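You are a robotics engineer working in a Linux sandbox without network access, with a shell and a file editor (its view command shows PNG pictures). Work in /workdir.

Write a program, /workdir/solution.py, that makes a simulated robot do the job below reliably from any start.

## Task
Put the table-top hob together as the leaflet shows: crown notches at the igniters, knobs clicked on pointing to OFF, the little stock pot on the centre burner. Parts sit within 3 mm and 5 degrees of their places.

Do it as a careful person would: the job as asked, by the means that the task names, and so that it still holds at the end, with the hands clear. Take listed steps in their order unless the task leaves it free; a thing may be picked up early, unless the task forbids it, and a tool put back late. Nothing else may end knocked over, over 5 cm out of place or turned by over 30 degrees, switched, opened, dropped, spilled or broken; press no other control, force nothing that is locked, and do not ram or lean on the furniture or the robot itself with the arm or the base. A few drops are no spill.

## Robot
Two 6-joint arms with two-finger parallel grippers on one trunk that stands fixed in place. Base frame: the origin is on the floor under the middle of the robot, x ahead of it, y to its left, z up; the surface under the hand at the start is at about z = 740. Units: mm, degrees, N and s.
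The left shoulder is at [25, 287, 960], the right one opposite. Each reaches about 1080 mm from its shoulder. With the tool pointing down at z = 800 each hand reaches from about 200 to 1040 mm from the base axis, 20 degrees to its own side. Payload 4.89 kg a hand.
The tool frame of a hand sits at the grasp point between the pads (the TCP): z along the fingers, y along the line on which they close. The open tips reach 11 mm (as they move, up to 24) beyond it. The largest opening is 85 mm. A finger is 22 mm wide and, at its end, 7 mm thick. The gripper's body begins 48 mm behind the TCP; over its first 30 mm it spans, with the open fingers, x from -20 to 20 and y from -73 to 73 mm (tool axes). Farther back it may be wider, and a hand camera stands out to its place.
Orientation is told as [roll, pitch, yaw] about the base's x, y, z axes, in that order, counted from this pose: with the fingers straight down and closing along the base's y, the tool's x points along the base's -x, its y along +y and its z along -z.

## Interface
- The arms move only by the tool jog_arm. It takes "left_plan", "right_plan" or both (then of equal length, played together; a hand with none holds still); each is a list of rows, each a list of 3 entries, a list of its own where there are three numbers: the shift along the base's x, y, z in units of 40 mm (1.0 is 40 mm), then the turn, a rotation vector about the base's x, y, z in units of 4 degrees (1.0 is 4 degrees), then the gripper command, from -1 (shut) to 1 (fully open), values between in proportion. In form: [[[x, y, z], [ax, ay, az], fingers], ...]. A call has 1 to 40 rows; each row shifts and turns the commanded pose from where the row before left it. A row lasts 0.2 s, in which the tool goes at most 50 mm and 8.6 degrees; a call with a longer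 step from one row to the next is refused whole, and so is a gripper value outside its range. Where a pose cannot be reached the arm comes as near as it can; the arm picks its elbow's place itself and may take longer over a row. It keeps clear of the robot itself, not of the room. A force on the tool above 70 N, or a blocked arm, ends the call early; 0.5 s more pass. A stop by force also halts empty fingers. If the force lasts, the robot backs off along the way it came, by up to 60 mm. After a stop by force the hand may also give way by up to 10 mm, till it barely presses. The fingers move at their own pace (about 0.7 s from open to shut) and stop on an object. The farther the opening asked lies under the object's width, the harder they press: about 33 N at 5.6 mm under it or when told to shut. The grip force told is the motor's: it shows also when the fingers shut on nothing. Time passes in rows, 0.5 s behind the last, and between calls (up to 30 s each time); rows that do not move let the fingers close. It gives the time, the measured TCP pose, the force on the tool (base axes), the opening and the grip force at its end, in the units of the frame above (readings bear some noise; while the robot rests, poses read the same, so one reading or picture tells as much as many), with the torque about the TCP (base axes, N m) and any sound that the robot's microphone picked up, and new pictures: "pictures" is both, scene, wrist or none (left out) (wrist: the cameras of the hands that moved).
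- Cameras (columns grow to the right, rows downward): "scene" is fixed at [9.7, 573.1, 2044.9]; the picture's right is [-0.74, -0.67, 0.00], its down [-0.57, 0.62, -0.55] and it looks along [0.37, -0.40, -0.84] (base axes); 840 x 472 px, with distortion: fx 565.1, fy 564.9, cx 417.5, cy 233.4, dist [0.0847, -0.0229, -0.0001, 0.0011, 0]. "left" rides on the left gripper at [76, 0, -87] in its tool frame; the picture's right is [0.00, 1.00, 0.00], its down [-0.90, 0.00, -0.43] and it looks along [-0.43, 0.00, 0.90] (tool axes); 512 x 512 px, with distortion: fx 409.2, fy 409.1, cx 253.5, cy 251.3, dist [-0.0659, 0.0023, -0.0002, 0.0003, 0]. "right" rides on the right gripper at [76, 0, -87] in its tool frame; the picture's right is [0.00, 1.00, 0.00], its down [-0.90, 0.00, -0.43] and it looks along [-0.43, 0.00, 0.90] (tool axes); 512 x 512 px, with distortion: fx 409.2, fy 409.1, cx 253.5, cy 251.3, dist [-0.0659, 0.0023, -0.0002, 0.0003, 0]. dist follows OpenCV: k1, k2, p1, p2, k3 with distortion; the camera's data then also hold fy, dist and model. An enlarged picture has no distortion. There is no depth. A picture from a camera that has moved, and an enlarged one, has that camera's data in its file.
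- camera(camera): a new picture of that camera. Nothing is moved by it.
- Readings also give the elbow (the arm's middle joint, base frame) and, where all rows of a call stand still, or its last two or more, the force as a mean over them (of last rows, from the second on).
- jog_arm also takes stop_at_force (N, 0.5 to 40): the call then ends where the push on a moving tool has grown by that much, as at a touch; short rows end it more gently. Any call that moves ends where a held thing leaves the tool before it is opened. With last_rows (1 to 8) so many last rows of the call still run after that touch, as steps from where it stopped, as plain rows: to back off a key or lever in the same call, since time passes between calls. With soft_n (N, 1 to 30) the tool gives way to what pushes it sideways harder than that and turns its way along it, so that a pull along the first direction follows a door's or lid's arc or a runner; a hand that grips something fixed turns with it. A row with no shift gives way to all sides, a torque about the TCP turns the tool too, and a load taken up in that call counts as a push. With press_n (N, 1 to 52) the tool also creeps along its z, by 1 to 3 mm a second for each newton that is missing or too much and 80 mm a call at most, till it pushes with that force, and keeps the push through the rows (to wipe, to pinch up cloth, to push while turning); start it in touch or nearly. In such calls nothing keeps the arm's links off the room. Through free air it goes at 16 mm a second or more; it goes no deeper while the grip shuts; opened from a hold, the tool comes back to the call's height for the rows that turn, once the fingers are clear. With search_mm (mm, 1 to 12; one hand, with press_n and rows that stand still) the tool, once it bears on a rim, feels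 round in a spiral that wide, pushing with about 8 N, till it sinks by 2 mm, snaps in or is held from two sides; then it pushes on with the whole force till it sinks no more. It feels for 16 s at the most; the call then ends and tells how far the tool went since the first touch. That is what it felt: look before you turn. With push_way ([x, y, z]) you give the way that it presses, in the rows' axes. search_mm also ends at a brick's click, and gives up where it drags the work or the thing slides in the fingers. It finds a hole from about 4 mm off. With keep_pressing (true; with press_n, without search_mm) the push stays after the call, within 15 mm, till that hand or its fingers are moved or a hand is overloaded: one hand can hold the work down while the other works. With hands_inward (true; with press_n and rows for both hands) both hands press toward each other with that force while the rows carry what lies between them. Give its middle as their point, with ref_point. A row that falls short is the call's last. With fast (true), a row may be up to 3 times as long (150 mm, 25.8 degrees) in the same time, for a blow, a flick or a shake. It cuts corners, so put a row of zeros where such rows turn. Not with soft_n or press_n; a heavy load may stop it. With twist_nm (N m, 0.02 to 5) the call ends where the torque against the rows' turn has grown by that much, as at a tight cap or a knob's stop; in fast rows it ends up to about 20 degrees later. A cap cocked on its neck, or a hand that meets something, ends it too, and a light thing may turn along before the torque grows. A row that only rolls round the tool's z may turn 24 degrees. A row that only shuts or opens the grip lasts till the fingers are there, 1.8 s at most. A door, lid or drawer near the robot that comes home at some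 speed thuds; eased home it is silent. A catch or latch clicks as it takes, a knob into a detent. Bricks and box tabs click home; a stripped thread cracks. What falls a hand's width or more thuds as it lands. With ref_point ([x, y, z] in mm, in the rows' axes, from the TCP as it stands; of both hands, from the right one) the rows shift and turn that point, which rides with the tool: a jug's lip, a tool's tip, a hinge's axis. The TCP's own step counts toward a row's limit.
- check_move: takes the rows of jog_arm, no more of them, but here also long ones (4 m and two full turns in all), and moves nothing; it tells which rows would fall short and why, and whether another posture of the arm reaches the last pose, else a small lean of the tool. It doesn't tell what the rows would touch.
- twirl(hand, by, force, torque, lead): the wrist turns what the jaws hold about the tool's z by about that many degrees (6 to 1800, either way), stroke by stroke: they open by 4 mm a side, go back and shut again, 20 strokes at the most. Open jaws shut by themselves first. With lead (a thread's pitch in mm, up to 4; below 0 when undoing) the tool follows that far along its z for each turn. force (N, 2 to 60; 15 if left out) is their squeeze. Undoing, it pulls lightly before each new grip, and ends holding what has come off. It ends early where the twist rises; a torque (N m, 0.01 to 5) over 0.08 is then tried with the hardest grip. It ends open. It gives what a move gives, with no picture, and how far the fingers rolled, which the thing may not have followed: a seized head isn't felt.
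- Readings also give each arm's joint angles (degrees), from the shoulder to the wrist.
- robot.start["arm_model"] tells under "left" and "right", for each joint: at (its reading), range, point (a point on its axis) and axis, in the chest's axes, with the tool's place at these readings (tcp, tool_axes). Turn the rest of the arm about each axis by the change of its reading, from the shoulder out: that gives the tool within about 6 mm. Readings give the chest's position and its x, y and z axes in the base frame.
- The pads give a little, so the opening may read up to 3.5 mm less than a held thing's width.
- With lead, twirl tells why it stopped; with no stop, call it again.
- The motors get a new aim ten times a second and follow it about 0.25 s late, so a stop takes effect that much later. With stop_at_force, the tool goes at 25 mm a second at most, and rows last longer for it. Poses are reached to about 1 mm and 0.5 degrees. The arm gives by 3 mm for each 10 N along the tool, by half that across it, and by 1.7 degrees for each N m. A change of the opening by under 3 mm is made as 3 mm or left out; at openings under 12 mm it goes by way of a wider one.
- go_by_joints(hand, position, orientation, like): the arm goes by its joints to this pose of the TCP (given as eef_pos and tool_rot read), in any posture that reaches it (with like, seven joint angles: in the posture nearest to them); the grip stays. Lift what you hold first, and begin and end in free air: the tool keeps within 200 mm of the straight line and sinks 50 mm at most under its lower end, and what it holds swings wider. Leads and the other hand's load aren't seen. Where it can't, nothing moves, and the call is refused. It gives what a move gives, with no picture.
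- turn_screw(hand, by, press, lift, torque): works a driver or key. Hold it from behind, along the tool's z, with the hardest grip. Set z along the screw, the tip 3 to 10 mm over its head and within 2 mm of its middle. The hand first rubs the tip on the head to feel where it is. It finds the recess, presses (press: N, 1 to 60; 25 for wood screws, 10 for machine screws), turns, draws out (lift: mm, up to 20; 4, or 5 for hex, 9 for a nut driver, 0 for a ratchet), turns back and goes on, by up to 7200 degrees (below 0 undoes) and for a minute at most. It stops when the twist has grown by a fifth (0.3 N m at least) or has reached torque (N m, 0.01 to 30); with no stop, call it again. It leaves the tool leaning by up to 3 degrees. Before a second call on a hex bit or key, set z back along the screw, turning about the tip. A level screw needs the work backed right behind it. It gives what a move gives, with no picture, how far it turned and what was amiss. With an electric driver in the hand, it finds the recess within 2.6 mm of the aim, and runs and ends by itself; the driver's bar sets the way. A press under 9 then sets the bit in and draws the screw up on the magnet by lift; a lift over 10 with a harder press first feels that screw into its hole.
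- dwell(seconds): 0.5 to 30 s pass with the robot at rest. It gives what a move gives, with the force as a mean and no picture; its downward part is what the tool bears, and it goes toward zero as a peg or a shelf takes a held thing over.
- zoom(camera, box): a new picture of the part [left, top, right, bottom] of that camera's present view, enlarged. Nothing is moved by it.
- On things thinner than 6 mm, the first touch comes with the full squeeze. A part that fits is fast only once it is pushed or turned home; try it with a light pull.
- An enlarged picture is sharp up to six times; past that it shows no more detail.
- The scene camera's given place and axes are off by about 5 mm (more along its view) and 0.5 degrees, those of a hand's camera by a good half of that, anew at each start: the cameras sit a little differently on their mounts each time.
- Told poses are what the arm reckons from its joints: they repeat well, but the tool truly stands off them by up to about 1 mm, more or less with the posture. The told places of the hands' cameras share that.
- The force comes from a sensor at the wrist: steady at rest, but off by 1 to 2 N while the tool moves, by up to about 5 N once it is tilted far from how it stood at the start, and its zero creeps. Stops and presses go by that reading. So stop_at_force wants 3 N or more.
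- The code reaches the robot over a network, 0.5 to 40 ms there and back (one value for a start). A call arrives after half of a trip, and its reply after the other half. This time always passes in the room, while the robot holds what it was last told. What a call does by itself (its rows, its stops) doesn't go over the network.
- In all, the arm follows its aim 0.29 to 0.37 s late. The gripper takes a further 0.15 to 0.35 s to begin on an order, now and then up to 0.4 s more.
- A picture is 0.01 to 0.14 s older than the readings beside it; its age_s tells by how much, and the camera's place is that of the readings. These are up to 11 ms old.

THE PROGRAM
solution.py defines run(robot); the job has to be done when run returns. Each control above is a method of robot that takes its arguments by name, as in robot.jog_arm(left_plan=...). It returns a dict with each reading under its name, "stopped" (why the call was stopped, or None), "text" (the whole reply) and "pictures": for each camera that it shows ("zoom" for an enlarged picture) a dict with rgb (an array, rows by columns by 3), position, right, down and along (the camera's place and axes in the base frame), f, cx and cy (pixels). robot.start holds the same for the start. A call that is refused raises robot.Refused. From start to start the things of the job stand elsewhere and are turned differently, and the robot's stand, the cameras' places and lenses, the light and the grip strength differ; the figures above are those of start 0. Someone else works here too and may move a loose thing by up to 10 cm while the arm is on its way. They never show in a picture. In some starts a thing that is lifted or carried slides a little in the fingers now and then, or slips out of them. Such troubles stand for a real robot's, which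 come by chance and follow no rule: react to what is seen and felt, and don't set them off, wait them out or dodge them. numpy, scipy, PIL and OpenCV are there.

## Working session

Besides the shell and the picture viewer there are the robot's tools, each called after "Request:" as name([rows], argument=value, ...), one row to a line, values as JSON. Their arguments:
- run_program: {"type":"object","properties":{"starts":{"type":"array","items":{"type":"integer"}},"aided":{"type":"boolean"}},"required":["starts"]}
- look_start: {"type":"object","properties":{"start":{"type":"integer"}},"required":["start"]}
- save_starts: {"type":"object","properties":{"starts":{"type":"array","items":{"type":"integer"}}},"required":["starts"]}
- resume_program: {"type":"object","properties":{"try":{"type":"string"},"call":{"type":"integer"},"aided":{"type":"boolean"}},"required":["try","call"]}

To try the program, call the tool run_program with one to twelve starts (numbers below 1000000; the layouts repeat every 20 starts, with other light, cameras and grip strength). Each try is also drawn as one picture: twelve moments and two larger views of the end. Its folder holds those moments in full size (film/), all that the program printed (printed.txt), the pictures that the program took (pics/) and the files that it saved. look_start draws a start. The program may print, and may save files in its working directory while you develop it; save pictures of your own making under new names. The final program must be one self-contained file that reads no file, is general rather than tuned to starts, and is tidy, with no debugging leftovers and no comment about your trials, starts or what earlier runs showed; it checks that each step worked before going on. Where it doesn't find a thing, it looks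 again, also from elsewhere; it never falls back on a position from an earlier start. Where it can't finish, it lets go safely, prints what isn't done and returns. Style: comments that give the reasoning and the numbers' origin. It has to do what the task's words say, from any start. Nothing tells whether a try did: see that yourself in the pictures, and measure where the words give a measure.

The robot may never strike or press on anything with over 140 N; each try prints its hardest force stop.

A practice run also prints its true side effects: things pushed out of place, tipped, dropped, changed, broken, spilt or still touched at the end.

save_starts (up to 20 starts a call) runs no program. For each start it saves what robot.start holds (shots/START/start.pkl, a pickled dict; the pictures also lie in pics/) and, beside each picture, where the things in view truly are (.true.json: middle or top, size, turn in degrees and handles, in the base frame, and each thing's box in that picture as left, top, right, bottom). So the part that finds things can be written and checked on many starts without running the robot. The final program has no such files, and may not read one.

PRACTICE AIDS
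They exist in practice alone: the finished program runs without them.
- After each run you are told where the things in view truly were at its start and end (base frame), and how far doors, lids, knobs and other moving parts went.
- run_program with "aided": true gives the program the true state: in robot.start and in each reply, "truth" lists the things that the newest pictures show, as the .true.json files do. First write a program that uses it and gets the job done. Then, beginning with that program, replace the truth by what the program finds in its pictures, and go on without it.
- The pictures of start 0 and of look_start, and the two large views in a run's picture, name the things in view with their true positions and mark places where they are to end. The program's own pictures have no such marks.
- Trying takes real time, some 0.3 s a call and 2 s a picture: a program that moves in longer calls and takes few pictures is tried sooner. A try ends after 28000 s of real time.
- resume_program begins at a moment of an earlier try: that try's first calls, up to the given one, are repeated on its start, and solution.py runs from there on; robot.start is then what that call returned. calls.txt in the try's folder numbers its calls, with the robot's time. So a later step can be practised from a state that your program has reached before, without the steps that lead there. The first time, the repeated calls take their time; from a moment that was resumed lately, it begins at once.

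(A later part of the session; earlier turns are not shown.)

```bash
cd /workdir; sed -n 1,620p src/g_work.py
```

```text
# ---------------------------------------------------------------- planning a grip

ROOM = 11.0  # how much wider than a part the fingers come down over it
SLACK = 5.0  # and how much they open to let it go
SQUEEZE = 10.0  # 5.6 mm give the full force; fingers that went on shutting after a slip could shove the hob
SNAP = 1.4  # how far a knob goes down as it clicks
APPROACH = pose((0, 0, 60))  # from here the camera takes a last look at a part
STEEPEST = 70.0  # the hand's greatest lean; past it the forearm would come near the table
TRIES = 10  # goes at one seat
HOVER = 28.0  # height over its seat from which a part is lined up


Plan = collections.namedtuple("Plan", "merit arm thing width grip seat turn")


def grip_pose(hold, spot, yaw, lean):
    """The hand in the part's frame. Leaning lowers a corner of the pads, so the tips go up."""
    rise = 8 * abs(np.sin(np.radians(lean)))
    tips = pose(np.add(spot, (0, 0, rise)), 0, lean, -hold.cant * np.sign(spot[1]))
    return pose(yaw=yaw) @ tips @ pose((0, 0, tip_depth(hold.width)))


def hover_pose(kind, hand):
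    """Over the seat and a little beyond it, so that the camera sees it past the part."""
    beyond = 0 if kind.large else 11 if kind in (BEZEL, KNOB) else kind.shape.radius  # the panel is narrow
    return shifted(hand, pose(yaw=yaw_of(hand))[:3, 0] * beyond + (0, 0, HOVER))


def rate(bench, arm, thing, hand, width, opening):
    """How well the hand gets at the thing from that pose, with the fingers opening mm wider; or None."""
    way = [hand, shifted(hand, (0, 0, 130 if thing.kind is POT else 80)), shifted(hand @ APPROACH, (0, 0, 20))]
    if not all(arm.reaches(where, 25 if toppled(thing.at) else 8) for where in way):
        return None
    cloud = apply(hand, np.vstack([hand_points(round(width + extra), 3) for extra in (0, opening)]))
    gap = bench.gaps(cloud, [thing], 1.0).min()
    if gap <= -1 or cloud[:, 2].min() < TABLE - 0.5:
        return None
    # The tips always end close over something, so room at the sides is judged 6 mm higher.
    room = bench.gaps(cloud + (0, 0, 6), [thing], 6.0).min()
    troubles = sum(1 + 2 * (abs(wrap(yaw_of(hand) - yaw_of(old))) < 25)
                   for which, old in bench.mishaps if which is arm and apart(hand, old) < 60)
    return 4 * gap + room - abs(arm.posture(hand)[1]) / 90 - troubles


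def rate_grips(bench, arm, thing, where, hold, lean, opening):
    """The grips with which this arm gets at the thing if it stands there: (spot, yaw, merit, hand)."""
    grips = []
    for spot, yaw in itertools.product(hold.spots, hold.yaws):
        hand = where @ grip_pose(hold, spot, yaw, lean)
        if opening == ROOM or arm.reaches(hover_pose(thing.kind, hand)):
            grips.append((spot, yaw, rate(bench, arm, thing, hand, hold.width, opening), hand))
    return [grip for grip in grips if grip[2] is not None]


def plans(bench, things, seat, lean):
    """Every way to bring one of the things to the seat in one go."""
    kind = seat.kind
    # The camera should see a crown's notch, and a knob should hover on the side away from the table's edge.
    facing = 2 if kind is KNOB else -2 * (kind.period == 360)
    for arm, hold in itertools.product(bench.arms, kind.holds):
        puts = rate_grips(bench, arm, things[0], arm.hob @ seat.at, hold, lean, SLACK)
        for thing in things if puts else ():
            for spot, yaw, merit, hand in rate_grips(bench, arm, thing, thing.at, hold, lean, ROOM):
                merit += facing * np.cos(np.radians(yaw)) - abs(lean) / 4 - hold.cost
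                grip = grip_pose(hold, spot, yaw, lean)
                for put_spot, put_yaw, put_merit, put in puts:
                    if put_spot == spot and (put_yaw - yaw) % (kind.period or 1) == 0:
                        yield Plan(merit + put_merit - abs(arm.spin(hand, put)) / 90,
                                   arm, thing, hold.width, grip, seat, put_yaw - yaw)


def relay_seats(bench, thing):
    """The free spots on the panel where a small part can wait for a new grip."""
    rim = Shape().circle(thing.kind.shape.radius, 5).points
    return [Seat("relay", thing.kind, spot) for spot in RELAYS
            if not thing.kind.large and bench.gaps(apply(bench.hob @ spot, rim), [thing]).min() > 2]


def choose_plan(bench, things, seat):
    """An upright hand if that does well; else a small lean, a change of hands or a greater lean."""
    waiting = any(apart(things[0].at, bench.hob @ spot) < 10 for spot in RELAYS)
    relays = [] if waiting else relay_seats(bench, things[0])
    options = []
    for targets, leans in (([seat], [0]), ([seat], [-10, 10]), (relays, [0]), (relays, [-10, 10, -20, 20]),
                           ([seat], [-20, 20, -30, 30]), (relays, [-30, 30])):
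        options += [plan for target in targets for lean in leans for plan in plans(bench, things, target, lean)]
        if any(plan.merit > 0 for plan in options):
            break
    return max(options, key=lambda plan: plan.merit, default=None)


def free_spots(bench, thing):
    """A few spots on the felt with room for the part to fall over, the roomiest and nearest first."""
    spots = bench.ground(grid(span(800, 25), span(800, 25), [0]) + thing.at[:3, 3])
    spots = spots[spots[:, 2] == TABLE + TRAY]
    around = grid(span(60, 10), span(60, 10), [7])
    points = (spots[:, None] + around).reshape(-1, 3)
    free = (bench.gaps(points, [thing], 6.0) > 5) & (bench.ground(points)[:, 2] == TABLE + TRAY)
    room = np.where(free.reshape(-1, len(around)), 70, np.hypot(*around[:, :2].T)).min(1)
    merits = np.where(room > thing.kind.shape.radius + 10,
                      room - np.linalg.norm(spots - thing.at[:3, 3], axis=1) / 10, -np.inf)
    chosen = []
    while len(chosen) < 4 and np.isfinite(merits).any():
        chosen.append(spots[merits.argmax()])
        merits[np.linalg.norm(spots - chosen[-1], axis=1) < 60] = -np.inf
    return chosen


def tippings(bench, arm, thing, hold, lean, tilts, spots):
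    """Ways to take a fallen part with the hand at this lean to its axis, and set it down at one of the tilts."""
    tilts = [tilt for tilt in tilts if abs(abs(lean) - tilt) < STEEPEST]
    # The pads' leading corner reaches 4.2 mm past the spot of the hold, along the part's axis.
    sin, cos = np.sin(np.radians(lean)).round(3), np.cos(np.radians(lean))
    inset = 4.2 / (abs(sin) + abs(cos))
    corner = pose(((inset - 11) * np.sign(sin * cos), 0, tip_depth(hold.width) - inset))
    picks = []
    for spot, yaw in itertools.product(hold.spots, hold.yaws) if tilts else ():
        hand = thing.at @ pose(yaw=yaw) @ pose(spot, 0, lean) @ corner
        if tilt_of(hand) < STEEPEST and abs(hand[2, 1]) < 0.14:  # it turns about a level closing line
            picks.append((rate(bench, arm, thing, hand, hold.width, ROOM), yaw, hand))
    picks = [pick for pick in picks if pick[0] is not None]
    if not picks:
        return
    merit, yaw, hand = max(picks, key=lambda pick: pick[0])
    grip = inverse(thing.at) @ hand
    for spot, tilt, heading in itertools.product(spots, tilts, range(0, 360, 45)):
        turned = pose(yaw=heading, pitch=-np.copysign(tilt, lean)) @ pose(yaw=-yaw)
        points = apply(turned, thing.kind.fallen.points)
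        end = shifted(turned, spot - (*points.mean(0)[:2], points[:, 2].min()))
        put_merit = rate(bench, arm, thing, end @ grip, hold.width, SLACK)
        if put_merit is not None:
            cost = apart(thing.at, end) / 25 + abs(arm.spin(hand, end @ grip)) / 90
            cost += max(tilt_of(hand), tilt_of(end @ grip)) / 4 + tilt / 5
            yield Plan(merit + put_merit - cost, arm, thing, hold.width, grip,
                       Seat("felt", thing.kind, inverse(arm.hob) @ end), 0)


def choose_tipping(bench, thing):
    """A plan in which the hand leans one way to take a fallen part and the other way to set it down.

    Over flat ground that makes 105 degrees or so, which takes the part past its balance (55 degrees for
    a knob, 85 for a flat part), so that it falls upright. From the hob, or where else the hand has no
    room to lean, the part is first only moved into the open.
    """
    kind, now = thing.kind, tilt_of(thing.at)
    sideways = kind.on_side and now < 145  # a knob rests on its blade's edge at 137 degrees
    hold, tilts = (kind.on_side, (0, 12, 24, 36, 44)) if sideways else (kind.on_head, (60, 72, 78))
    spots = free_spots(bench, thing)
    elsewhere = [spot for spot in spots if np.linalg.norm(spot - thing.middle()) > 50]
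    for ends, places, step in [(tilts, spots, 4), ([now], elsewhere, 12)][thing.on_hob():] if hold else ():
        options = [plan for arm in bench.arms for lean in span(180, step)
                   for plan in tippings(bench, arm, thing, hold, lean, ends, places)]
        if options:
            return max(options, key=lambda plan: plan.merit)
    return None


# ---------------------------------------------------------------- picking and placing


def take(bench, plan):
    arm, thing, kind = plan.arm, plan.thing, plan.thing.kind
    arm.order = plan.width + ROOM
    bench.travel(arm, thing.at @ plan.grip @ APPROACH)
    if not toppled(thing.at):  # for those the hand leans too far to see well
        view = arm.close_up(kind, thing.at)
        where, support = fit(kind.shape, thing.at, [view], (2, 2, 0.2, 0.2, 0.2, 1.5 * bool(kind.period)), 2.5)
        if support < LIKELY or colour_match(kind, [view], where) < 0.55:
            raise Hitch("it isn't where it was")
        thing.at = where
    hand = thing.at @ plan.grip
    # Two stages: the second makes up for what the first was off by.
    arm.move(hand @ pose((0, 0, 14)), stride=5, stop_at_force=6)
    arm.feel(hand, stride=4, stop_at_force=6)
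    if arm.miss(hand) > 2.5:
        raise Hitch("the fingers met something")
    arm.grip(max(plan.width - SQUEEZE, 0))
    arm.load, arm.width, arm.held, arm.origin = thing, plan.width, inverse(arm.at) @ thing.at, arm.at
    if abs(arm.opening - plan.width) > 3:
        let_go(arm)
        raise Hitch("the grip isn't of the right width")


def holding(arm):
    """The motor's force also shows when the fingers are shut on nothing."""
    return arm.load is not None and arm.force > 5 and arm.opening > 0.8


def check_grip(arm):
    if not holding(arm) or arm.opening < arm.width - 6:
        raise Hitch("it has slipped")


def look_at_load(arm):
    """Finds how the part sits in the fingers now: it may have sagged or slid."""
    check_grip(arm)
    kind, expected = arm.load.kind, arm.at @ arm.held
    view = arm.close_up(kind, expected)
    tips = arm.at @ pose((0, 0, 5 - tip_depth(arm.width)))
    turns = grid(span(8, 2), span(16, 2), [0]) if kind.large else grid(span(5, 5), span(20, 5), [0])
    poses = [tips @ nudge(np.r_[0, 0, 0, turn]) @ inverse(tips) @ expected for turn in turns]
    rough = best_match(kind.shape, [view], poses, grid(span(8, 1), [0], span(6, 1)) @ arm.at[:3, :3].T, 1.5)
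    # One picture hardly tells a small part's lean from a shift, so it counts only if it shows plainly.
    kept, slid = (fit(kind.shape, start, [view], (1, 1, 0.7, lean, lean, 1.5 * bool(kind.period)))
                  for start, lean in ((expected, 1.5 * kind.large), (rough, 1.5)))
    where, support = slid if slid[1] > kept[1] + 0.06 else kept
    if support < LIKELY:
        raise Hitch("it can't be made out in the fingers")
    if kind is POT:
        # No handle shows, but a pot that has gone sideways has swung about the fingers.
        (x0, y0, _), (x1, y1, _) = (apply(inverse(at), tips[:3, 3]) for at in (expected, where))
        where = where @ pose(yaw=np.degrees(np.arctan2(y1, x1) - np.arctan2(y0, x0)))
    arm.held = inverse(arm.at) @ where


def sight_seat(arm, seat):
    """The seat's pose as this same camera sees it now, so that its errors cancel with the load's."""
    where = arm.hob @ seat.at
    if seat.landmark is None:
        return where
    shape = Shape().add(seat.landmark).add(arm.load.kind.shape, inverse(where) @ arm.at @ arm.held, edges=False)
    view = arm.picture(where[:3, 3], max(55, 1.2 * np.abs(seat.landmark.points).max()))
    seen, support = fit(shape, where, [view], (1.5, 1.5, 0.1, 0, 0, 0), 2.0)
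    if support < LIKELY:
        raise Hitch("its seat doesn't look right")
    return seen


def put(bench, arm, seat, turn):
    def hand_for(where):
        return where @ pose(yaw=turn) @ inverse(arm.held)

    def depth():
        return seat.kind.shape.top - apply(inverse(arm.held), (0, 0, -tip_depth(arm.width)))[2]

    taken = depth()
    arm.move(shifted(arm.at, (0, 0, 30 if seat.kind.large else 18)), stride=8)  # a large part may sag
    look_at_load(arm)
    if depth() < 0.55 * taken:
        raise Hitch("it hangs by its edge")
    hover = hover_pose(seat.kind, hand_for(arm.hob @ seat.at))
    bench.travel(arm, bench.lifted(arm, hover, hover, 8)[0])
    look_at_load(arm)
    hand = hand_for(sight_seat(arm, seat))
    fingers = apply(hand, hand_points(round(arm.width), 3))
    if not arm.reaches(hand, 0) or bench.gaps(fingers, [arm.load], 1.0).min() < -2.5:
        raise Hitch("it has slid too far in the fingers")
    bench.travel(arm, shifted(hand, (0, 0, HOVER)))
    for height in (19, 12):
        arm.move(shifted(hand, (0, 0, height)), stride=5, stop_at_force=6)
    sink(arm, seat, hand)
    let_go(arm)


def sink(arm, seat, hand):
    """Lowers the part till its seat bears it."""
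    kind = seat.kind
    clicks = kind is KNOB and seat.landmark is not None
    goal = hand @ arm.held
    play = 5 if kind is POT else 0  # the pot has nothing to sink into, and its rim lands first if it leans

    def proud():
        check_grip(arm)
        return (arm.at @ arm.held - goal)[2, 3] - SNAP * clicks - play

    arm.feel(shifted(hand, (0, 0, -3)), stride=2, stop_at_force=7 if kind is POT else 4)  # it weighs 7 N
    if proud() > 1.2:
        # It stands on a lead-in: push a little harder, and give way sideways.
        arm.rise(-3 - proud(), stride=1.5, stop_at_force=10, soft_n=2)
    if proud() > 2.5:
        look_at_load(arm)  # it may be home after all, having slid down in the fingers
    if proud() > 2.5 and not kind.large:
        arm.jog([STILL] * 3, press_n=10, search_mm=4, push_way=[0, 0, -1])
    for aside in ((2, 0), (-2, 0), (0, 2), (0, -2)) if kind in (CENTRE_GRATE, SIDE_GRATE) else ():
        if proud() > 2.5:  # a foot is on a rail; the pocket has 1.5 mm of play
            arm.feel(shifted(goal, (*aside, 12)) @ inverse(arm.held), stride=3)
            arm.feel(shifted(goal, (*aside, -3)) @ inverse(arm.held), stride=2, stop_at_force=4)
            look_at_load(arm)  # the rail may have turned it in the fingers
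    if proud() > 2.5:
        raise Hitch("it doesn't sink into its seat")
    if clicks:
        # A push fit takes 30 N at most, for which the arm gives 9 mm. It lets go again at over 15 N.
        arm.rise(-18, stride=1.5, stop_at_force=30)
        if not arm.rise(24, stride=1, stop_at_force=4) or proud() > 2:
            raise Hitch("it hasn't clicked on")


def tip_over(bench, arm, seat):
    """Turns a fallen part over in the air and lets it go where it touches down."""
    hand = arm.hob @ seat.at @ inverse(arm.held)
    bench.travel(arm, shifted(hand, (0, 0, 15)))
    arm.feel(shifted(hand, (0, 0, -4)), stride=2, stop_at_force=4)
    arm.load.doubted = True  # it settles as it will
    let_go(arm)


def let_go(arm):
    arm.load.at, arm.load = arm.at @ arm.held, None
    arm.grip(arm.opening + SLACK + 1)
    arm.move(arm.at @ pose((0, 0, 45)), stride=10)


def set_down(bench, arm, grip):
    """Puts the load on a free spot of the panel or back where it came from, whichever is nearer."""
    hands = [arm.origin]
    for seat in relay_seats(bench, arm.load):
        for yaw in range(0, 360, 15):
            hand = arm.hob @ seat.at @ pose(yaw=yaw) @ grip
            fingers = apply(hand, hand_points(round(arm.width + SLACK), 3))
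            if arm.reaches(hand) and bench.gaps(fingers + (0, 0, 2), [arm.load]).min() > 1:
                hands.append(hand)
    hand = min(hands, key=lambda hand: arm.miss(hand) + abs(arm.spin(arm.at, hand)))
    if apart(arm.at, hand) > 5:
        arm.rise(HOVER, stride=5, stop_at_force=30)
    bench.travel(arm, shifted(hand, (0, 0, HOVER)))
    arm.feel(hand, stride=3, stop_at_force=4)
    let_go(arm)


def recover(bench, plan):
    """Leaves the hand empty and clear, and the part to be looked for again."""
    arm = plan.arm
    bench.mishaps += [(arm, arm.at), (arm, plan.thing.at @ plan.grip)]
    plan.thing.doubted = True
    with contextlib.suppress(Hitch):
        if holding(arm):
            set_down(bench, arm, plan.grip)
    with contextlib.suppress(Hitch):
        if holding(arm):
            arm.rise(-150, stride=4, stop_at_force=4)
        if arm.load:
            let_go(arm)
        else:
            arm.move(arm.at @ pose((0, 0, 45)), stride=10)
        bench.follow_hob(arm)


def fault(thing, seat):
    """What is wrong with the way the part sits, or None. The limits are a little under the task's.

    Nothing centres the pot, so there the limit also leaves a millimetre for the error in measuring.
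    """
    off = inverse(thing.hob @ seat.at) @ thing.at
    if np.hypot(*off[:2, 3]) > (2.0 if seat.kind is POT else 2.7) or abs(off[2, 3]) > 2:
        return "it sits off its place"
    if tilt_of(off) > 4.5 or abs(wrap(yaw_of(off), seat.kind.period or 1)) > 3.5:
        return "it sits askew"
    return None


def bring(bench, seat):
    """Takes a part to its seat, or to the panel on its way there."""
    things = bench.loose(seat.kind)
    for thing in things:
        if seat.kind is not KNOB and not fault(thing, seat):  # it fell into place; a knob needs its push
            seat.thing = thing
            return
    # One that has fallen over or is already on the hob goes first, since it may be in the way.
    first = [thing for thing in things if toppled(thing.at) or thing.on_hob()]
    for group in filter(None, [[thing] for thing in first] + [[thing for thing in things if thing not in first]]):
        plan = choose_tipping(bench, group[0]) if toppled(group[0].at) else choose_plan(bench, group, seat)
        if plan:
            break
    else:
        for thing in things:
            thing.doubted = True  # it may have been measured badly
        raise Hitch("there is no way to grip it")
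    arm, thing = plan.arm, plan.thing
    try:
        take(bench, plan)
        if toppled(thing.at):
            tip_over(bench, arm, plan.seat)
            return
        put(bench, arm, plan.seat, plan.turn)
        bench.measure(arm, thing)
        if thing.support < LIKELY:
            raise Hitch("it isn't where it was put")
    except Hitch:
        recover(bench, plan)
        raise
    if plan.seat is seat:
        problem = fault(thing, seat)
        if problem:
            raise Hitch(problem)
        seat.thing = thing


def assemble(bench):
    bench.find_hob()
    for arm in bench.arms:
        bench.calibrate(arm)
    bench.search([seat.kind for seat in bench.seats])
    for seat in bench.seats:
        tries = 0
        while not seat.thing:
            tries += 1
            if tries > TRIES:
                return  # what follows would stand on it or come out of order
            bench.search([seat.kind])
            if not bench.loose(seat.kind):
                raise Hitch(f"{seat.name}: it is nowhere to be seen")
            try:
                bring(bench, seat)
            except Hitch as hitch:
                print(f"{seat.name}: {hitch}")


def run(robot):
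    bench = Bench(robot)
    try:
        assemble(bench)
    except Hitch as hitch:
        print(hitch)
    with contextlib.suppress(Hitch):
        bench.park(bench.busy or bench.arms[0])
    left = [seat.name for seat in bench.seats if not seat.thing]
    print("Not done: " + ", ".join(left) if left else "The hob is put together.")
```

```bash
cd /workdir; cat src/f_bench.py
```

```text
# ---------------------------------------------------------------- the bench

# Shares of a part's edges that have to show. Chance alone gives a quarter or so, hence a find under
# SURE counts only when nothing better turns up.
SURE, LIKELY = 0.48, 0.35
STRAY = 100.0  # how far someone may move a loose thing
RELAYS = [pose((PANEL, side * PITCH / 2, 0)) for side in (1, -1)]  # bare panel between the spindles
# Middles of the patches of table that are searched, in the hob's frame, the likely ones first.
PATCHES = [(0, 400), (250, 400), (240, 100), (260, -300), (-20, -430),
           (0, 130), (0, -130), (0, 650), (300, 650), (300, -520), (-20, -600)]


class Thing:
    def __init__(self, kind, at, support, hob):
        self.kind, self.at, self.support = kind, at, support
        self.hob = hob  # as the arm that measured the thing finds it
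        self.doubted = False  # it may have moved: still an obstacle, but to be looked for again

    def middle(self):
        return apply(self.at, (0, 0, self.kind.shape.top / 2))

    def on_hob(self):
        return bool(self.at[2, 3] > TABLE + PLATE - 10)


def within_range(thing, points, margin):
    """Whether the thing could touch any of the points if it were moved."""
    shape, (x, y, z) = thing.kind.shape, thing.at[:3, 3]
    low = points[points[:, 2] < z + shape.top + margin]
    return (np.hypot(low[:, 0] - x, low[:, 1] - y) < shape.radius + STRAY).any()


class Bench:
    """Knows what is where, and takes the hands about without touching any of it."""

    def __init__(self, robot):
        self.arms = [Arm(robot, "left"), Arm(robot, "right")]
        self.seats = seats()
        self.hob_shape, self.leaflet = hob_shape(), leaflet_shape()
        self.hob = None
        self.things, self.trays = [], []
        self.mishaps = []  # which hand had trouble, and in what pose
        self.busy = None  # the arm that is out over the table

    def unfitted(self):
        fitted = [seat.thing for seat in self.seats]
        return [thing for thing in self.things if thing not in fitted]

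    def doubted(self):
        return [thing for thing in self.things if thing.doubted]

    def loose(self, kind):
        return [thing for thing in self.unfitted() if thing.kind is kind and not thing.doubted]

    def lacking(self, kind):
        return sum(seat.kind is kind and not seat.thing for seat in self.seats) - len(self.loose(kind))

    def gaps(self, points, but=(), most=30.0):
        """How far each point is from everything except the table."""
        shapes = [(self.hob_shape, self.hob), (self.leaflet, self.hob)]
        shapes += [(tray, np.eye(4)) for tray in self.trays]
        shapes += [(thing.kind.shape, thing.at) for thing in self.things if thing not in but]
        return np.min([shape.gaps(apply(inverse(where), points), most) for shape, where in shapes], 0)

    def ground(self, points):
        """The points of the table, the trays or the hob's plate that lie under these."""
        points = points * (1, 1, 0) + (0, 0, TABLE)
        for tray in self.trays:
            points[tray.gaps(points) < 0, 2] = TABLE + TRAY
        points[self.hob_shape.solids[0](apply(inverse(self.hob), points) * (1, 1, 0) - (0, 0, 1)), 2] = TABLE + PLATE
        return points

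    def over(self, level, where, points=np.zeros((1, 3))):
        """Whether the ground is at this level under a part's middle, or under all these points of it."""
        return bool((self.ground(apply(where, points))[:, 2] == level).all())

    def places(self, centre, radius, step):
        """A grid of spots where a part may lie. The leaflet is left out: its drawings aren't parts."""
        places = self.ground(grid(span(radius, step), span(radius, step), [0]) + centre)
        x, y, _ = apply(inverse(self.hob), places).T
        return places[(x < 380) | (np.abs(y) > 250)]

    # ------------------------------------------------------------ getting about

    def lifted(self, arm, start, end, margin):
        """Both poses, raised till the hand and its load pass between them with margin mm to spare."""
        points = hand_points(round(max(arm.opening, arm.order)), 8)
        if arm.load:
            edges = arm.load.kind.shape.thinned(150).points
            points = np.vstack([points, apply(arm.held, edges), apply(arm.held, edges * (1, 1, 0))])
        # Loose things may have been moved. A load could fall, so it doesn't go high for the tall ones,
        # nor over the bare table.
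        wary = np.linalg.norm((end - start)[:3, 3]) > 80 and not (arm.load and self.over(TABLE, start @ arm.held))
        strays = [thing for thing in self.unfitted()
                  if wary and thing is not arm.load and not (arm.load and thing.kind.large)]
        for level in min(start[2, 3], end[2, 3]) + np.arange(0, 300, 6):
            ends = [shifted(where, (0, 0, max(0, level - where[2, 3]))) for where in (start, end)]
            swept = np.vstack([apply(where, points) for where in [ends[0]] + arm.steps(*ends, 15)])
            if swept[:, 2].min() > TABLE + margin and self.gaps(swept, [arm.load], margin).min() >= margin:
                topmost = not all(arm.reaches(shifted(where, (0, 0, 6)), 2) for where in ends)
                if topmost or not any(within_range(thing, swept, margin) for thing in strays):
                    break
        return ends

    def route(self, arm, target):
        """The corners of the way on which a small load is least over anything but flat ground.

        If it slips there while it is upright, it lands free and doesn't roll. Off the bare table it may
        bounce away, so it first keeps low and makes for the felt. It goes up onto the hob only at the
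        hob's side, and then along the panel, or before, over or behind the burners.
        """
        radius = arm.load.kind.shape.radius
        rim = Shape().circle(radius + 8, 7.5).points  # it drifts as it falls; the 6 mm rails hardly tip it
        start, end = arm.at @ arm.held, target @ arm.held
        (x0, y0, z0), (x1, y1, z1) = apply(inverse(self.hob), [start[:3, 3], end[:3, 3]])
        turned = [hand @ arm.held for hand in arm.steps(arm.at, target, 15)]

        def corner(x, y):
            point = apply(self.hob, (x, y, min(z0, z1)))
            near = min(turned, key=lambda where: np.linalg.norm(where[:3, 3] - point))
            return pose(point, yaw_of(near))

        def in_reach(where):
            return arm.reaches(where @ inverse(arm.held), 4)

        def risk(way):
            middles = np.vstack([np.linspace(a[:3, 3], b[:3, 3], round(apart(a, b) / 8), endpoint=False)
                                 for a, b in zip(way, way[1:])])
            rims = (self.ground(middles)[:, None] + rim).reshape(-1, 3)
            uneven = (self.gaps(rims, [arm.load], 1.0) < 0) | (rims[:, 2] - self.ground(rims)[:, 2] > 30)
            high_from_the_start = len(way) == 2 and abs(y0) > 250
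            return len(middles) * (1 + high_from_the_start / 2) + 4 * uneven.reshape(len(middles), -1).any(1).sum()

        side = np.clip(y0, -290 - radius, 290 + radius)  # 40 mm off the hob's wall, which would hem it in
        front = PANEL + 8  # and no nearer to the table's edge
        ways = [[start, corner(x, side), corner(x, y1), end] for x in (front, -95, max(x1, front), 80)]
        way = min([way for way in ways if all(map(in_reach, way[1:3]))] + [[start, end]], key=risk)
        if self.over(TABLE, start):
            stops = [corner(x, y) for x, y in grid(x0 + span(200, 20), y0 + span(200, 20))]
            stops = [stop for stop in stops if self.over(TABLE + TRAY, stop, rim) and in_reach(stop)]
            way[1:1] = sorted(stops, key=lambda stop: risk([start, stop]) + apart(stop, way[1]) / 16)[:1]
        upright = pose(start[:3, 3], yaw_of(start))
        if tilt_of(start) > 5 and in_reach(upright):
            way.insert(1, upright)
        return [where @ inverse(arm.held) for where in way]

    def travel(self, arm, target):
        """Up, across and down. A load is carried low and gently, in case it should slip."""
        if self.busy not in (None, arm):
            self.park(self.busy)
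        self.busy = arm
        margin, stride = (25, 45) if not arm.load else (12, 20 if arm.load.kind.large else 30)
        winding = arm.load and not arm.load.kind.large and apart(arm.at, target) > 80 and not toppled(arm.load.at)
        corners = self.route(arm, target) if winding else [arm.at, target]
        way = [where for leg in zip(corners, corners[1:]) for where in self.lifted(arm, *leg, margin)]
        arm.move(*way, stride=stride)
        if way[-1][2, 3] > target[2, 3] + 0.5:
            arm.move(target, stride=5, stop_at_force=10)  # by feel: something may have been moved there

    def park(self, arm):
        """Out to the arm's own side, 280 mm over the tallest thing and clear of the other's reach."""
        target = pose(arm.base + (260, 300 * arm.sign, 190), 30 * arm.sign)
        if self.hob is None:
            arm.move(target)
        else:
            self.travel(arm, target)
        self.busy = None

    def clear(self, hand):
        return self.gaps(apply(hand, hand_points(FULL, 8))).min() >= 30

    def viewpoints(self, arm, point, distance):
        """One steep look at the point and a second from over 30 degrees off, both with a free view."""
        options = []
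        for yaw, tilt in grid(np.arange(0, 360, 20), np.arange(10, 56, 5)):
            where = viewpoint(point, distance, yaw, tilt)
            if arm.reaches(where, 25):
                options.append((tilt + 0.05 * abs(arm.posture(where)[1]), where))
        hands = [where for _, where in sorted(options, key=lambda option: option[0])]
        eyes = [where @ LENS for where in hands]

        @functools.cache
        def free(index):
            sight = point + np.outer(np.linspace(0.25, 1, 20), eyes[index][:3, 3] - point)
            return self.clear(hands[index]) and self.gaps(sight, self.doubted()).min() > 15

        for one, other in itertools.combinations(range(len(hands)), 2):
            if eyes[one][:3, 2] @ eyes[other][:3, 2] < np.cos(np.radians(32)) and free(one) and free(other):
                return hands[one], hands[other]
        return None

    def observer(self, point, distance, arm=None):
        """An arm that can see the point twice (the given one or else the nearer), and from where."""
        for choice in sorted(self.arms, key=lambda a: (a is not arm, np.linalg.norm(a.base - point))):
            looks = self.viewpoints(choice, point, distance)
            if looks:
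                return choice, looks
        raise Hitch("no hand can look there")

    def look_from(self, arm, where):
        arm.order = FULL
        self.travel(arm, where)

    # ------------------------------------------------------------ the hob and the cameras

    def find_hob(self):
        arm = self.arms[0]
        self.park(self.arms[1])
        # From 540 mm the camera takes in 600 mm of table; the first look is straight ahead.
        for x, y in ((600, 70), (600, -150), (600, 300), (800, 70), (450, 70)):
            middle = np.array([x, y, TABLE + PLATE])
            arm.move(viewpoint(middle, 540, 0, 15 if x < 700 else 30))
            view = arm.picture(middle, 999)
            rough = best_match(self.hob_shape, [view], [pose(middle, yaw) for yaw in span(24, 3)],
                               grid(span(250, 4), span(250, 4), [0]), 4, 100)
            where, support = fit(self.hob_shape, rough, [view], (5, 5, 5, 0.3, 0.3, 2), 5)
            if support > 0.7:
                self.hob, self.busy = where, arm
                return
        raise Hitch("the hob is nowhere in sight")

    def look_round_hob(self, arm):
        """Turning round shows the camera's shift, and the looks at both ends show the hob's yaw."""
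        views = []
        for y, yaw, tilt in ((-120, -25, 30), (0, -10, 45), (0, 55, 30), (140, 0, 10), (100, -85, 35),
                             (0, -140, 20)):
            point = apply(self.hob, (-50, y * arm.sign, 0))
            where = viewpoint(point, 330, yaw * arm.sign, tilt)
            if arm.reaches(where) and self.clear(where):
                self.look_from(arm, where)
                views.append(arm.picture(point, 150))
        if len(views) < 2:
            raise Hitch("the hob is out of reach")
        return views

    def calibrate(self, arm):
        """Finds how the camera really sits on the hand."""
        views = self.look_round_hob(arm)
        mount_loose, hob = (3, 3, 3, 0.4, 0.4, 0.4), self.hob
        for reach in (5, 2):
            hob, support = fit(self.hob_shape, hob, views, (5, 5, 5, 0.2, 0.2, 1), reach, mount_loose)
        if support < 0.6:
            raise Hitch("the looks at the hob don't agree")
        # Pictures leave the height open by 2 mm, as much as the tips have to spare: so touch the panel.
        spot = hob @ RELAYS[arm.sign < 0] @ pose((0, 0, tip_depth(0)))
        arm.order = 0
        self.travel(arm, shifted(spot, (0, 0, 10)))
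        if arm.feel(shifted(spot, (0, 0, -6)), stride=1.5, stop_at_force=3):
            hob = shifted(hob, (0, 0, np.clip(arm.at[2, 3] - spot[2, 3], -3, 3)))
        arm.move(shifted(spot, (0, 0, 40)))
        arm.hob = self.hob = fit(self.hob_shape, hob, views, (2, 2, 0, 0.1, 0.1, 1), 2, mount_loose)[0]
        arm.mount = inverse(views[0].told) @ views[0].pose
        plate = apply(arm.hob, grid(span(90, 10), span(230, 10), [0]))
        arm.gains = STEEL / np.median(np.vstack([view.colours(plate) for view in views]), 0)

    def follow_hob(self, arm):
        """The hob slides at about 25 N, so a mishap may have moved it, with all that is on it."""
        shape = Shape().add(self.hob_shape)
        for seat in self.seats:
            if seat.thing:
                shape.add(seat.kind.shape, seat.at, edges=False)
        views = self.look_round_hob(arm)
        rough = best_match(shape, views, [arm.hob @ pose(yaw=yaw) for yaw in span(4, 0.5)],
                           grid(span(30, 2), span(30, 2), [0]), 2, 200)
        where, support = fit(shape, rough, views, (2, 2, 0, 0, 0, 1), 2)
        change = where @ inverse(arm.hob)
        if support > SURE and max(apart(where @ end, arm.hob @ end) for end in SPINDLES) > 1:
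            for owner in [self] + self.arms + self.things:
                owner.hob = change @ owner.hob
            for thing in filter(Thing.on_hob, self.things):
                thing.at = change @ thing.at

    # ------------------------------------------------------------ the parts

    def locate(self, arm, kind, rough, views, slack, lost=False):
        """A part's pose near the rough one, and its support. One that was lost may lie any way up."""
        if kind.large:
            where, support = refine(kind, rough, views, 3 * slack, leanings(0, 8 * lost, 4))
        else:
            rough = pose(rough[:3, 3], yaw_of(rough))
            where, support = refine(kind, rough, views, slack, leanings(0, 40 if lost else 30, 10))
        if lost and (kind.on_side or kind.on_head):
            leans = leanings(75, 135, 15) * bool(kind.on_side) + leanings(150, 180, 10) * bool(kind.on_head)
            where, support = max((where, support), refine(kind, rough, views, 2 * slack, leans),
                                 key=lambda option: evidence(kind, views, *option))
        levels = [0, TRAY - PLATE, -PLATE] + [seat.at[2, 3] for seat in self.seats if seat.kind is kind]
        level = min(arm.hob[2, 3] + np.array(levels), key=lambda level: abs(level - where[2, 3]))
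        if tilt_of(where) < min(10, 260 / kind.shape.radius) and abs(level - where[2, 3]) < 3:  # 4.5 mm at the rim
            flat = pose((*where[:2, 3], level), yaw_of(where))
            flat = fit(kind.shape, flat, views, (1, 1, 0.3, 0, 0, bool(kind.period)))[0]
            # Two looks disagree by up to a millimetre, which can pass for a lean: so each is judged
            # by itself. And a part that does lean has its middle off the ground.
            singly = np.mean([fit(kind.shape, flat, [view], (1, 1, 0, 0, 0, 0), 1.0)[1] for view in views])
            if singly > 0.9 * support or where[2, 3] < level:
                return flat, max(support, singly * colour_match(kind, views, flat) * exposure(kind, views, flat))
        points = apply(where, kind.fallen.points)
        depths = (self.ground(points) - points)[:, 2] + arm.hob[2, 3] - TABLE - PLATE
        if toppled(where) and abs(depths.max() + 1.3) < 3:  # it lies on its dome or ribs, just clear of its edges
            where = shifted(where, (0, 0, depths.max() + 1.3))
        return where, 0.0 if np.quantile(depths, 0.9) > 3 else support

    def discounted(self, view):
        view.discount(self.hob_shape, self.hob)
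        for thing in self.things:
            if not thing.doubted:
                view.discount(thing.kind.shape, thing.at)
        return view

    def survey(self, kinds, centre, radius, distance, spare):
        """What may be parts of these kinds round the centre, each measured in two close-ups.

        Of each kind it follows up spare guesses more than are lacking.
        """
        arm, looks = self.observer(centre, distance)
        self.look_from(arm, looks[0])
        wide = arm.picture(centre, 1.3 * radius)
        self.trays += felt_patches(wide)
        self.discounted(wide)
        guesses = []
        for kind in kinds:
            lost = next((thing for thing in self.doubted() if thing.kind is kind), None)
            step = 5 if kind.large else 2.5
            places = self.places(centre, radius, step)
            for thing in self.things:
                if not thing.doubted and (thing.kind is kind or not (lost or thing.kind.large)):
                    keep_off = 12 if kind.large else thing.kind.shape.radius
                    places = places[np.hypot(*(places - thing.at[:3, 3])[:, :2].T) > keep_off]
            if lost:  # it may lie on top of something
                places = np.vstack([places + (0, 0, rise) for rise in (0, 15, 30, 45)])
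            count = self.lacking(kind) + spare + 2 * bool(lost)
            guesses += [(kind, where, bool(lost)) for where in candidates(kind, wide, places, step, count, lost)]
        if not guesses:
            return []
        firsts = [arm.close_up(kind, where) for kind, where, _ in guesses]
        self.look_from(arm, looks[1])
        found = []
        for (kind, where, lost), first in zip(guesses, firsts):
            views = [self.discounted(view) for view in (first, arm.close_up(kind, where))]
            options = [self.locate(arm, kind, rough, views, 5, lost)
                       for rough in ([where, at_depth(kind, where, views)] if lost else [where])]
            found.append(Thing(kind, *max(options, key=lambda option: evidence(kind, views, *option)), arm.hob))
        return found

    def accept(self, found, least):
        """Takes in the best finds; each replaces the nearest doubted part of its kind."""
        for new in sorted(found, key=lambda thing: -thing.support):
            doubt = 0.08 * new.kind.large  # any two straight rails make half a grate
            if new.support > least + doubt and self.lacking(new.kind) > 0 and not self.taken(new):
                doubted = [old for old in self.doubted() if old.kind is new.kind]
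                if doubted:
                    self.things.remove(min(doubted, key=lambda old: apart(old.at, new.at)))
                self.things.append(new)

    def taken(self, new):
        """Whether a known part already stands where this one seems to be."""
        return any(apart(new.at, old.at) < 0.8 * (new.kind.shape.radius + old.kind.shape.radius) / 2
                   and abs(old.at[2, 3] - new.at[2, 3]) < (12 if old.kind is new.kind else 4)
                   for old in self.things if not old.doubted and old.kind.large == new.kind.large)

    def search(self, kinds):
        """Round the places where parts were last known, then patch by patch, till these kinds are all found."""
        patches = [(apply(self.hob, (x, y, TRAY - PLATE * (x > 120 or abs(y) > 250))), 220) for x, y in PATCHES]
        found = []
        for distance, spare in ((420, 0), (340, 2)):
            near = [(thing.middle(), 1.5 * STRAY) for thing in self.doubted() if thing.kind in kinds]
            for centre, radius in near + patches:
                lacking = [kind for kind in dict.fromkeys(kinds) if self.lacking(kind) > 0]
                if not lacking:
                    return
                with contextlib.suppress(Hitch):
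                    found += self.survey(lacking, centre, radius, distance, spare)
                self.accept(found, SURE)
            self.accept(found, LIKELY)

    def measure(self, arm, thing):
        """The pose of a part that was just put down, from two looks."""
        kind = thing.kind
        arm, looks = self.observer(thing.middle(), 380 if kind.large else 260, arm)
        views = []
        for where in looks:
            self.look_from(arm, where)
            views.append(arm.close_up(kind, thing.at))
        thing.at, thing.support = self.locate(arm, kind, thing.at, views, 4)
        thing.hob = arm.hob
```

```bash
cd /workdir; cat src/d_arm.py src/e_find.py
```

```text
# ---------------------------------------------------------------- the arms
# A hand's frame lies at the TCP and is the one its tool_rot tells: z runs up the gripper, y along
# the closing line, and the camera stands out toward -x.

LENS = pose((-76, 0, 87), pitch=-25.5) @ pose(yaw=90, roll=180)  # the camera in the hand's frame
FULL = 85.0  # widest opening
STILL = (np.zeros(3), np.zeros(3))


class Hitch(Exception):
    """A step didn't go as it was meant to."""


def tip_depth(opening):
    """How far the tips reach past the TCP: 11 mm when open, and they swing on 57.5 mm links."""
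    return np.sqrt(57.5**2 - (opening / 2 - 5.6) ** 2) - 33.2


def hand_boxes(opening):
    """The fingers and the rest of the gripper as boxes (x, y and z ranges)."""
    half, tip = opening / 2, -tip_depth(opening)
    finger = [((-11, 11), (half, half + 7), (tip, tip + 38)),  # pad
              ((-7.5, 7.5), (half + 7, half + 14), (tip + 7, tip + 40)),  # its back
              ((-15, 15), (half - 1, half + 33), (tip + 38, tip + 62)),  # knuckle
              ((-20, 20), (half, max(half + 33, 62)), (tip + 46, 95))]  # links
    other = [(x, (-y[1], -y[0]), z) for x, y, z in finger]
    body = [((-20, 20), (-45, 45), (48, 150)),
            ((-43, 59), (-43, 43), (65, 150)),  # from here on with 5 mm to spare
            ((-101, -43), (-20, 20), (63, 115)),  # camera
            ((-65, 65), (-65, 65), (150, 330))]  # wrist
    return finger + other, body


@functools.cache
def hand_points(opening, step):
    """Points on the gripper's surface, step mm apart at the tips and farther apart higher up."""
    points = []
    for box in sum(hand_boxes(opening), []):
        across = step if box[2][0] < 0 else step * max(2.5, box[2][0] / 25)
        axes = [np.linspace(low, high, 2 + int((high - low) / size))
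                for (low, high), size in zip(box, (across, across, 3 * across))]
        block = grid(*axes)
        points.append(block[(np.abs(block[:, :, None] - np.array(box)) < 1e-6).any((1, 2))])
    return np.vstack(points)


def viewpoint(point, distance, yaw, tilt):
    """The hand's pose that aims its camera at the point, tilted from straight down."""
    return pose(point, yaw, -tilt) @ pose((0, 0, distance), yaw=90, roll=180) @ inverse(LENS)


class Arm:
    """One arm with its camera. Every move is reckoned from the measured pose."""

    def __init__(self, robot, side):
        self.robot, self.side = robot, side
        self.sign = 1 if side == "left" else -1
        self.mount = np.eye(4)  # how the camera sits off its told place
        self.gains = np.ones(3)  # and what takes out its colour cast
        self.hob = None  # where this arm finds the hob; the two differ by up to a millimetre
        self.order = FULL  # the opening asked for
        self.load = None  # the thing in the fingers
        self.width = None  # how thick it is between them
        self.held = None  # its pose in the hand's frame
        self.origin = None  # and the hand's pose when it was taken up
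        self.take_in(robot.start)
        model = robot.start["arm_model"][side]
        point, axis = np.array(model["point"]), np.array(model["axis"])
        flat = point - np.outer(point @ axis[1], axis[1])  # the joints in the arm's own plane
        self.base = np.array(robot.start["chest position"]) + point[0]
        self.offset = (point[6] - point[0]) @ axis[1]
        self.links = np.linalg.norm(flat[[3, 4, 6]] - flat[[1, 3, 4]], axis=1)
        self.hand = np.linalg.norm(model["tcp"] - point[6]) + 100  # 100 mm to the wrist's centre
        self.links[2] = np.linalg.norm(np.cross(point[6] - point[5], axis[6]))

    def call(self, control, **arguments):
        try:
            return getattr(self.robot, control)(**arguments)
        except self.robot.Refused as refusal:
            raise Hitch(f"{control} was refused ({refusal})") from None

    def take_in(self, reply):
        roll, pitch, yaw = reply[self.side + "_tool_rot"]
        self.at = pose(reply[self.side + "_eef_pos"], yaw, pitch, roll)
        self.opening, self.force = reply[self.side + "_grip_width"], reply[self.side + "_grip_force"]
        return reply

    def posture(self, where):
        """For the elbow-up posture: heading of the arm's plane, wrist roll, and spare reach."""
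        wrist = where[:3, 3] + self.hand * where[:3, 2] - self.base
        radius = max(np.hypot(*wrist[:2]), abs(self.offset) + 1)
        heading = np.arctan2(wrist[1], wrist[0]) - np.arcsin(self.offset / radius)
        across = np.array([-np.sin(heading), np.cos(heading), 0])
        outward = np.cross(across, where[:3, 2])
        outward /= np.linalg.norm(outward)
        stretch = np.linalg.norm(wrist - self.links[2] * outward - self.offset * across)
        roll = np.arctan2(-outward @ where[:3, 1], outward @ where[:3, 0])
        # Under 170 mm the elbow is folded to its stop; within 330 mm the wrist meets the other shoulder.
        neighbour = np.hypot(wrist[0], wrist[1] + 2 * self.base[1])
        spare = min(self.links[:2].sum() - stretch, stretch - 170, neighbour - 330)
        return np.degrees(heading), np.degrees(roll), spare

    def reaches(self, where, spare=8.0):
        """The last joint ends at 175 degrees, and a nearly straight elbow moves badly."""
        _, roll, left_over = self.posture(where)
        return abs(roll) < 170 - spare and left_over > spare

    def spin(self, start, end):
        """The turn about the hand's axis between two poses, the way round that the wrist can go."""
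        return sum(self.posture(end)[:2]) - sum(self.posture(start)[:2])

    def steps(self, start, end, stride):
        """Poses along a straight line, eased in and out."""
        spin = self.spin(start, end)
        rest = turn_between(start, end @ pose(yaw=-spin))
        way = end[:3, 3] - start[:3, 3]
        rows = max(np.linalg.norm(way) / stride, (abs(spin) + np.linalg.norm(rest)) / 8.0)
        count = int(np.ceil(rows)) + (2 if rows > 1 else 0) or 1
        pace = np.minimum(np.minimum(np.arange(count), np.arange(count)[::-1]) + 1, 3)
        poses = []
        for share in np.cumsum(pace) / pace.sum():
            where = nudge(np.r_[0, 0, 0, share * rest]) @ start @ pose(yaw=share * spin)
            where[:3, 3] = start[:3, 3] + share * way
            poses.append(where)
        return poses

    def jog(self, rows, **options):
        plan = [[[float(v) / 40 for v in shift], [float(v) / 4 for v in turn],
                 float(np.clip(2 * self.order / FULL - 1, -1, 1))] for shift, turn in rows]
        return self.take_in(self.call("jog_arm", **{self.side + "_plan": plan}, pictures="none", **options))

    def feel(self, *targets, stride=45.0, **options):
        """Through these poses in turn. Returns why it was stopped, or None."""
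        poses = [self.at]
        for target in targets:
            if target is targets[-1] or not np.allclose(target, poses[-1], atol=0.01):
                # A row of rest, since the arm runs 0.3 s behind and would cut the corner.
                poses += self.steps(poses[-1], target, stride) + [target]
        rows = [(b[:3, 3] - a[:3, 3], turn_between(a, b)) for a, b in zip(poses, poses[1:])]
        for first in range(0, len(rows), 40):
            stopped = self.jog(rows[first:first + 40], **options)["stopped"]
            if stopped:
                return stopped
        return None

    def move(self, *targets, **options):
        """The same where nothing should be in the way. After a press the aim lags, hence two goes."""
        for way in (targets, targets[-1:]):
            stopped = self.feel(*way, **options)
            if stopped:
                raise Hitch(stopped)
            if self.miss(way[-1]) < 4:
                return
        raise Hitch("the hand fell short")

    def miss(self, target):
        return np.linalg.norm(self.at[:3, 3] - target[:3, 3])

    def rise(self, by, **options):
        """Straight up or down, till something stops it."""
        return self.feel(shifted(self.at, (0, 0, by)), **options)

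    def grip(self, opening):
        self.order = opening
        self.jog([STILL] * 2)

    def picture(self, point, radius):
        """An enlarged picture that shows radius mm around the point, with the fingers masked."""
        lens = self.robot.start["pictures"][self.side]
        x, y, depth = apply(inverse(self.at @ LENS @ self.mount), point)
        side = lens["rgb"].shape[0]
        half = np.clip(lens["f"] * radius / max(depth, 1.0), side / 12, side / 2)  # sharp to 6 times
        middle = np.array([lens["cx"], lens["cy"]]) + lens["f"] * np.array([x, y]) / max(depth, 1.0)
        corner = np.round(np.clip(middle - half, 0, side - int(2 * half))).astype(int)
        box = [int(v) for v in (*corner, *(corner + int(2 * half)))]
        view = View(self.call("zoom", camera=self.side, box=box)["pictures"]["zoom"], self.mount, self.gains)
        for ranges in hand_boxes(self.opening)[0]:
            view.cover(apply(self.at, grid(*ranges)))
        return view

    def close_up(self, kind, where):
        """At 4 to 5 pixels a millimetre, which is as true as the shapes are."""
        middle = apply(where, (0, 0, kind.shape.top / 2))
        view = self.picture(middle, max(55, 1.2 * kind.shape.radius))
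        if middle[2] < TABLE + PLATE - 10:  # the hob may hide some of it
            view.cover(apply(self.hob, grid(np.linspace(-177.5, 112, 9), span(250, 25), [0])))
        return view


# ---------------------------------------------------------------- finding the parts

STEEL = np.array([122.0, 109.0, 98.0])  # the hob's plate in a middling camera; pictures are scaled to this


def coloured(rgb, colour):
    """Which pixels could be of that colour. Brass and steel are white where they mirror a lamp."""
    red, green, blue = np.moveaxis(rgb, -1, 0)
    if colour == "felt":
        return (green > 1.05 * red) & (green > 1.15 * blue) & (green > 25)
    warm = red > 0.93 * green
    if colour == "black":
        return warm & (red < 90) & (blue > 0.33 * red)
    if colour == "brass":
        return warm & (red > 40) & ((blue < 0.42 * red) | (red > 180))
    return warm & (red > 55) & (blue > 0.52 * red)


def colour_share(kind, view, where, shifts=np.zeros((1, 3))):
    """For each shift, the share of the part's top that has the right colour."""
    if kind.colour is None:
        return np.ones(len(shifts))
    pixels = view.project(apply(where, kind.skin[::4]) + shifts[:, None])
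    col, row = np.moveaxis(np.clip(pixels + 0.5, 0, view.size - 1).astype(int), -1, 0)
    shown = view.shows(pixels)
    right = coloured(view.smooth, kind.colour)[row, col] & shown
    return (right.sum(1) + 0.5) / (shown.sum(1) + 0.5)


def colour_match(kind, views, where):
    """1 if most of the part has the right colour. Out of level, only brass does: the rest mirror the room."""
    if kind.colour and toppled(where):
        where = where @ pose((0, 0, kind.shape.top / 2 - kind.skin[0, 2]))  # its top can't be seen
    share = np.mean([colour_share(kind, view, where) for view in views])
    return np.clip(1.4 * share, 0.85 * (tilt_of(where) > 10 and kind.colour != "brass"), 1.0)


def exposure(kind, views, where):
    """1 if the pictures could show enough of a part in this pose for its support to mean something."""
    shape = kind.outline(where)
    whole = sum(shape.seen_from(apply(inverse(where), view.pose[:3, 3])).sum() for view in views)
    return min(1.0, sum(len(view.edges_of(shape, where)[0]) for view in views) / (0.45 * whole + 1))


def leanings(least, most, step):
    """Leaning every way by these angles, evenly spread."""
    return [nudge(np.r_[0, 0, 0, pose(yaw=way)[:3, 0] * tilt]) for tilt in np.arange(least, most + 1, step)
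            for way in np.linspace(0, 360, 1 + int(320 * np.sin(np.radians(tilt)) / step), endpoint=False)]


def candidates(kind, view, places, step, count, lost):
    """The best few of these places for a part, roughly posed; lost is where it was before it fell."""
    places = places[view.frames(view.project(places))]
    if not len(places):
        return []
    middle = places.mean(0)
    turn = {KNOB: 30}.get(kind, 4 if kind.large else 360)
    poses = [pose(middle, yaw) for yaw in np.arange(0, 180, turn)]
    shares = colour_share(kind, view, poses[0], places - middle)
    if lost and kind.large:  # it may lean on the hob, but it turns little as it falls
        poses += [pose(middle) @ lean @ pose(yaw=yaw_of(lost.at) + yaw)
                  for lean in leanings(10, 30, 10) for yaw in span(20, 5)]
    if lost and kind.colour == "black":  # a cover's flat underside mirrors the lamps
        shares = np.maximum(shares, 0.8)
    places, shares = places[shares > 0.4], shares[shares > 0.4]
    scores = scan(kind.shape, view, poses, places - middle, step) * shares
    best, found = scores.max(0), []
    while len(found) < count and best.max(initial=0) > 0.25:
        index = best.argmax()
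        found.append(shifted(poses[scores[:, index].argmax()], places[index] - middle))
        best[np.hypot(*(places - places[index])[:, :2].T) < 0.6 * kind.shape.radius] = 0
    return found


def at_depth(kind, rough, views):
    """Slides a guess along the first picture's line of sight till the second picture agrees."""
    ray = apply(rough, (0, 0, kind.shape.top / 2)) - views[0].pose[:3, 3]
    shifts = np.outer(span(40, 2), ray / np.linalg.norm(ray))[:, None] + grid(span(4, 2), span(4, 2), [0])
    return best_match(kind.shape, views, [rough], shifts.reshape(-1, 3), 3)


def refine(kind, rough, views, slack, leans):
    """The pose of a part whose middle is within slack mm of rough's, and that has one of the leans to it."""
    middle = pose((0, 0, kind.shape.top / 2))
    shape = kind.outline(rough @ leans[0])
    step = np.clip(slack / 3, 1.0 / views[0].scale(rough[:3, 3]), 2.5)
    shifts = grid(span(slack, step), span(slack, step), span(slack, 1.5 * step))
    yaws = span(5, 1.25) if kind.large else np.arange(0, 180, 15) if kind is KNOB else [0]
    poses = [rough @ middle @ lean @ pose(yaw=yaw) @ inverse(middle) for lean in leans for yaw in yaws]
    scores = sum(scan(shape, view, poses, shifts, step) for view in views)
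    best = scores.max(1)
    tries = []
    for index in {best[:len(yaws)].argmax(), *np.argsort(-best)[:1 + min(len(leans) // 10, 5)]}:
        where = shifted(poses[index], shifts[scores[index].argmax()])
        give = 2 if kind.large else 4
        loose = (step, step, step, give, give, give if kind.period else 0)
        tries.append(fit(shape, where, views, loose, max(step, 1.5)))
    # Most parts lie flat, so a lean has to show in the edges.
    where, support = max(tries, key=lambda tried: tried[1] - 0.002 * min(tilt_of(tried[0]), 30))
    if kind.shape.key:
        marks = shape if toppled(where) else kind.shape.key
        poses = [where @ pose(yaw=yaw) for yaw in np.arange(0, 360, 100 / kind.shape.radius / 2)]
        where = best_match(marks, views, poses, np.zeros((1, 3)), 0.8)
        where, support = fit(shape, where, views, (1, 1, 1, 2, 2, 3), 1.0)
    return where, support * colour_match(kind, views, where) * exposure(kind, views, where)


def evidence(kind, views, where, support):
    """How many more edge points are found than chance would give, to weigh poses that show unlike edges."""
    return (support - 0.25) * sum(len(view.edges_of(kind.outline(where), where)[0]) for view in views)


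def felt_patches(view):
    """The trays, as far as this picture shows them; their 4 mm rims are taken in."""
    mask = (coloured(view.smooth, "felt") & (view.blocked == 0)).astype(np.uint8)
    mask = cv2.morphologyEx(mask, cv2.MORPH_OPEN, np.ones((5, 5), np.uint8))
    patches = []
    for contour in cv2.findContours(mask, cv2.RETR_EXTERNAL, cv2.CHAIN_APPROX_SIMPLE)[0]:
        if cv2.contourArea(contour) > 3000:
            corners = view.on_level(contour[:, 0], TABLE + TRAY)[:, None, :2] + grid((-4, 4), (-4, 4))
            hull = cv2.convexHull(corners.reshape(-1, 2).astype(np.float32))
            patches.append(Shape().slab(cv2.approxPolyDP(hull, 1.0, True)[:, 0], TABLE + TRAY + 1))
    return patches
```

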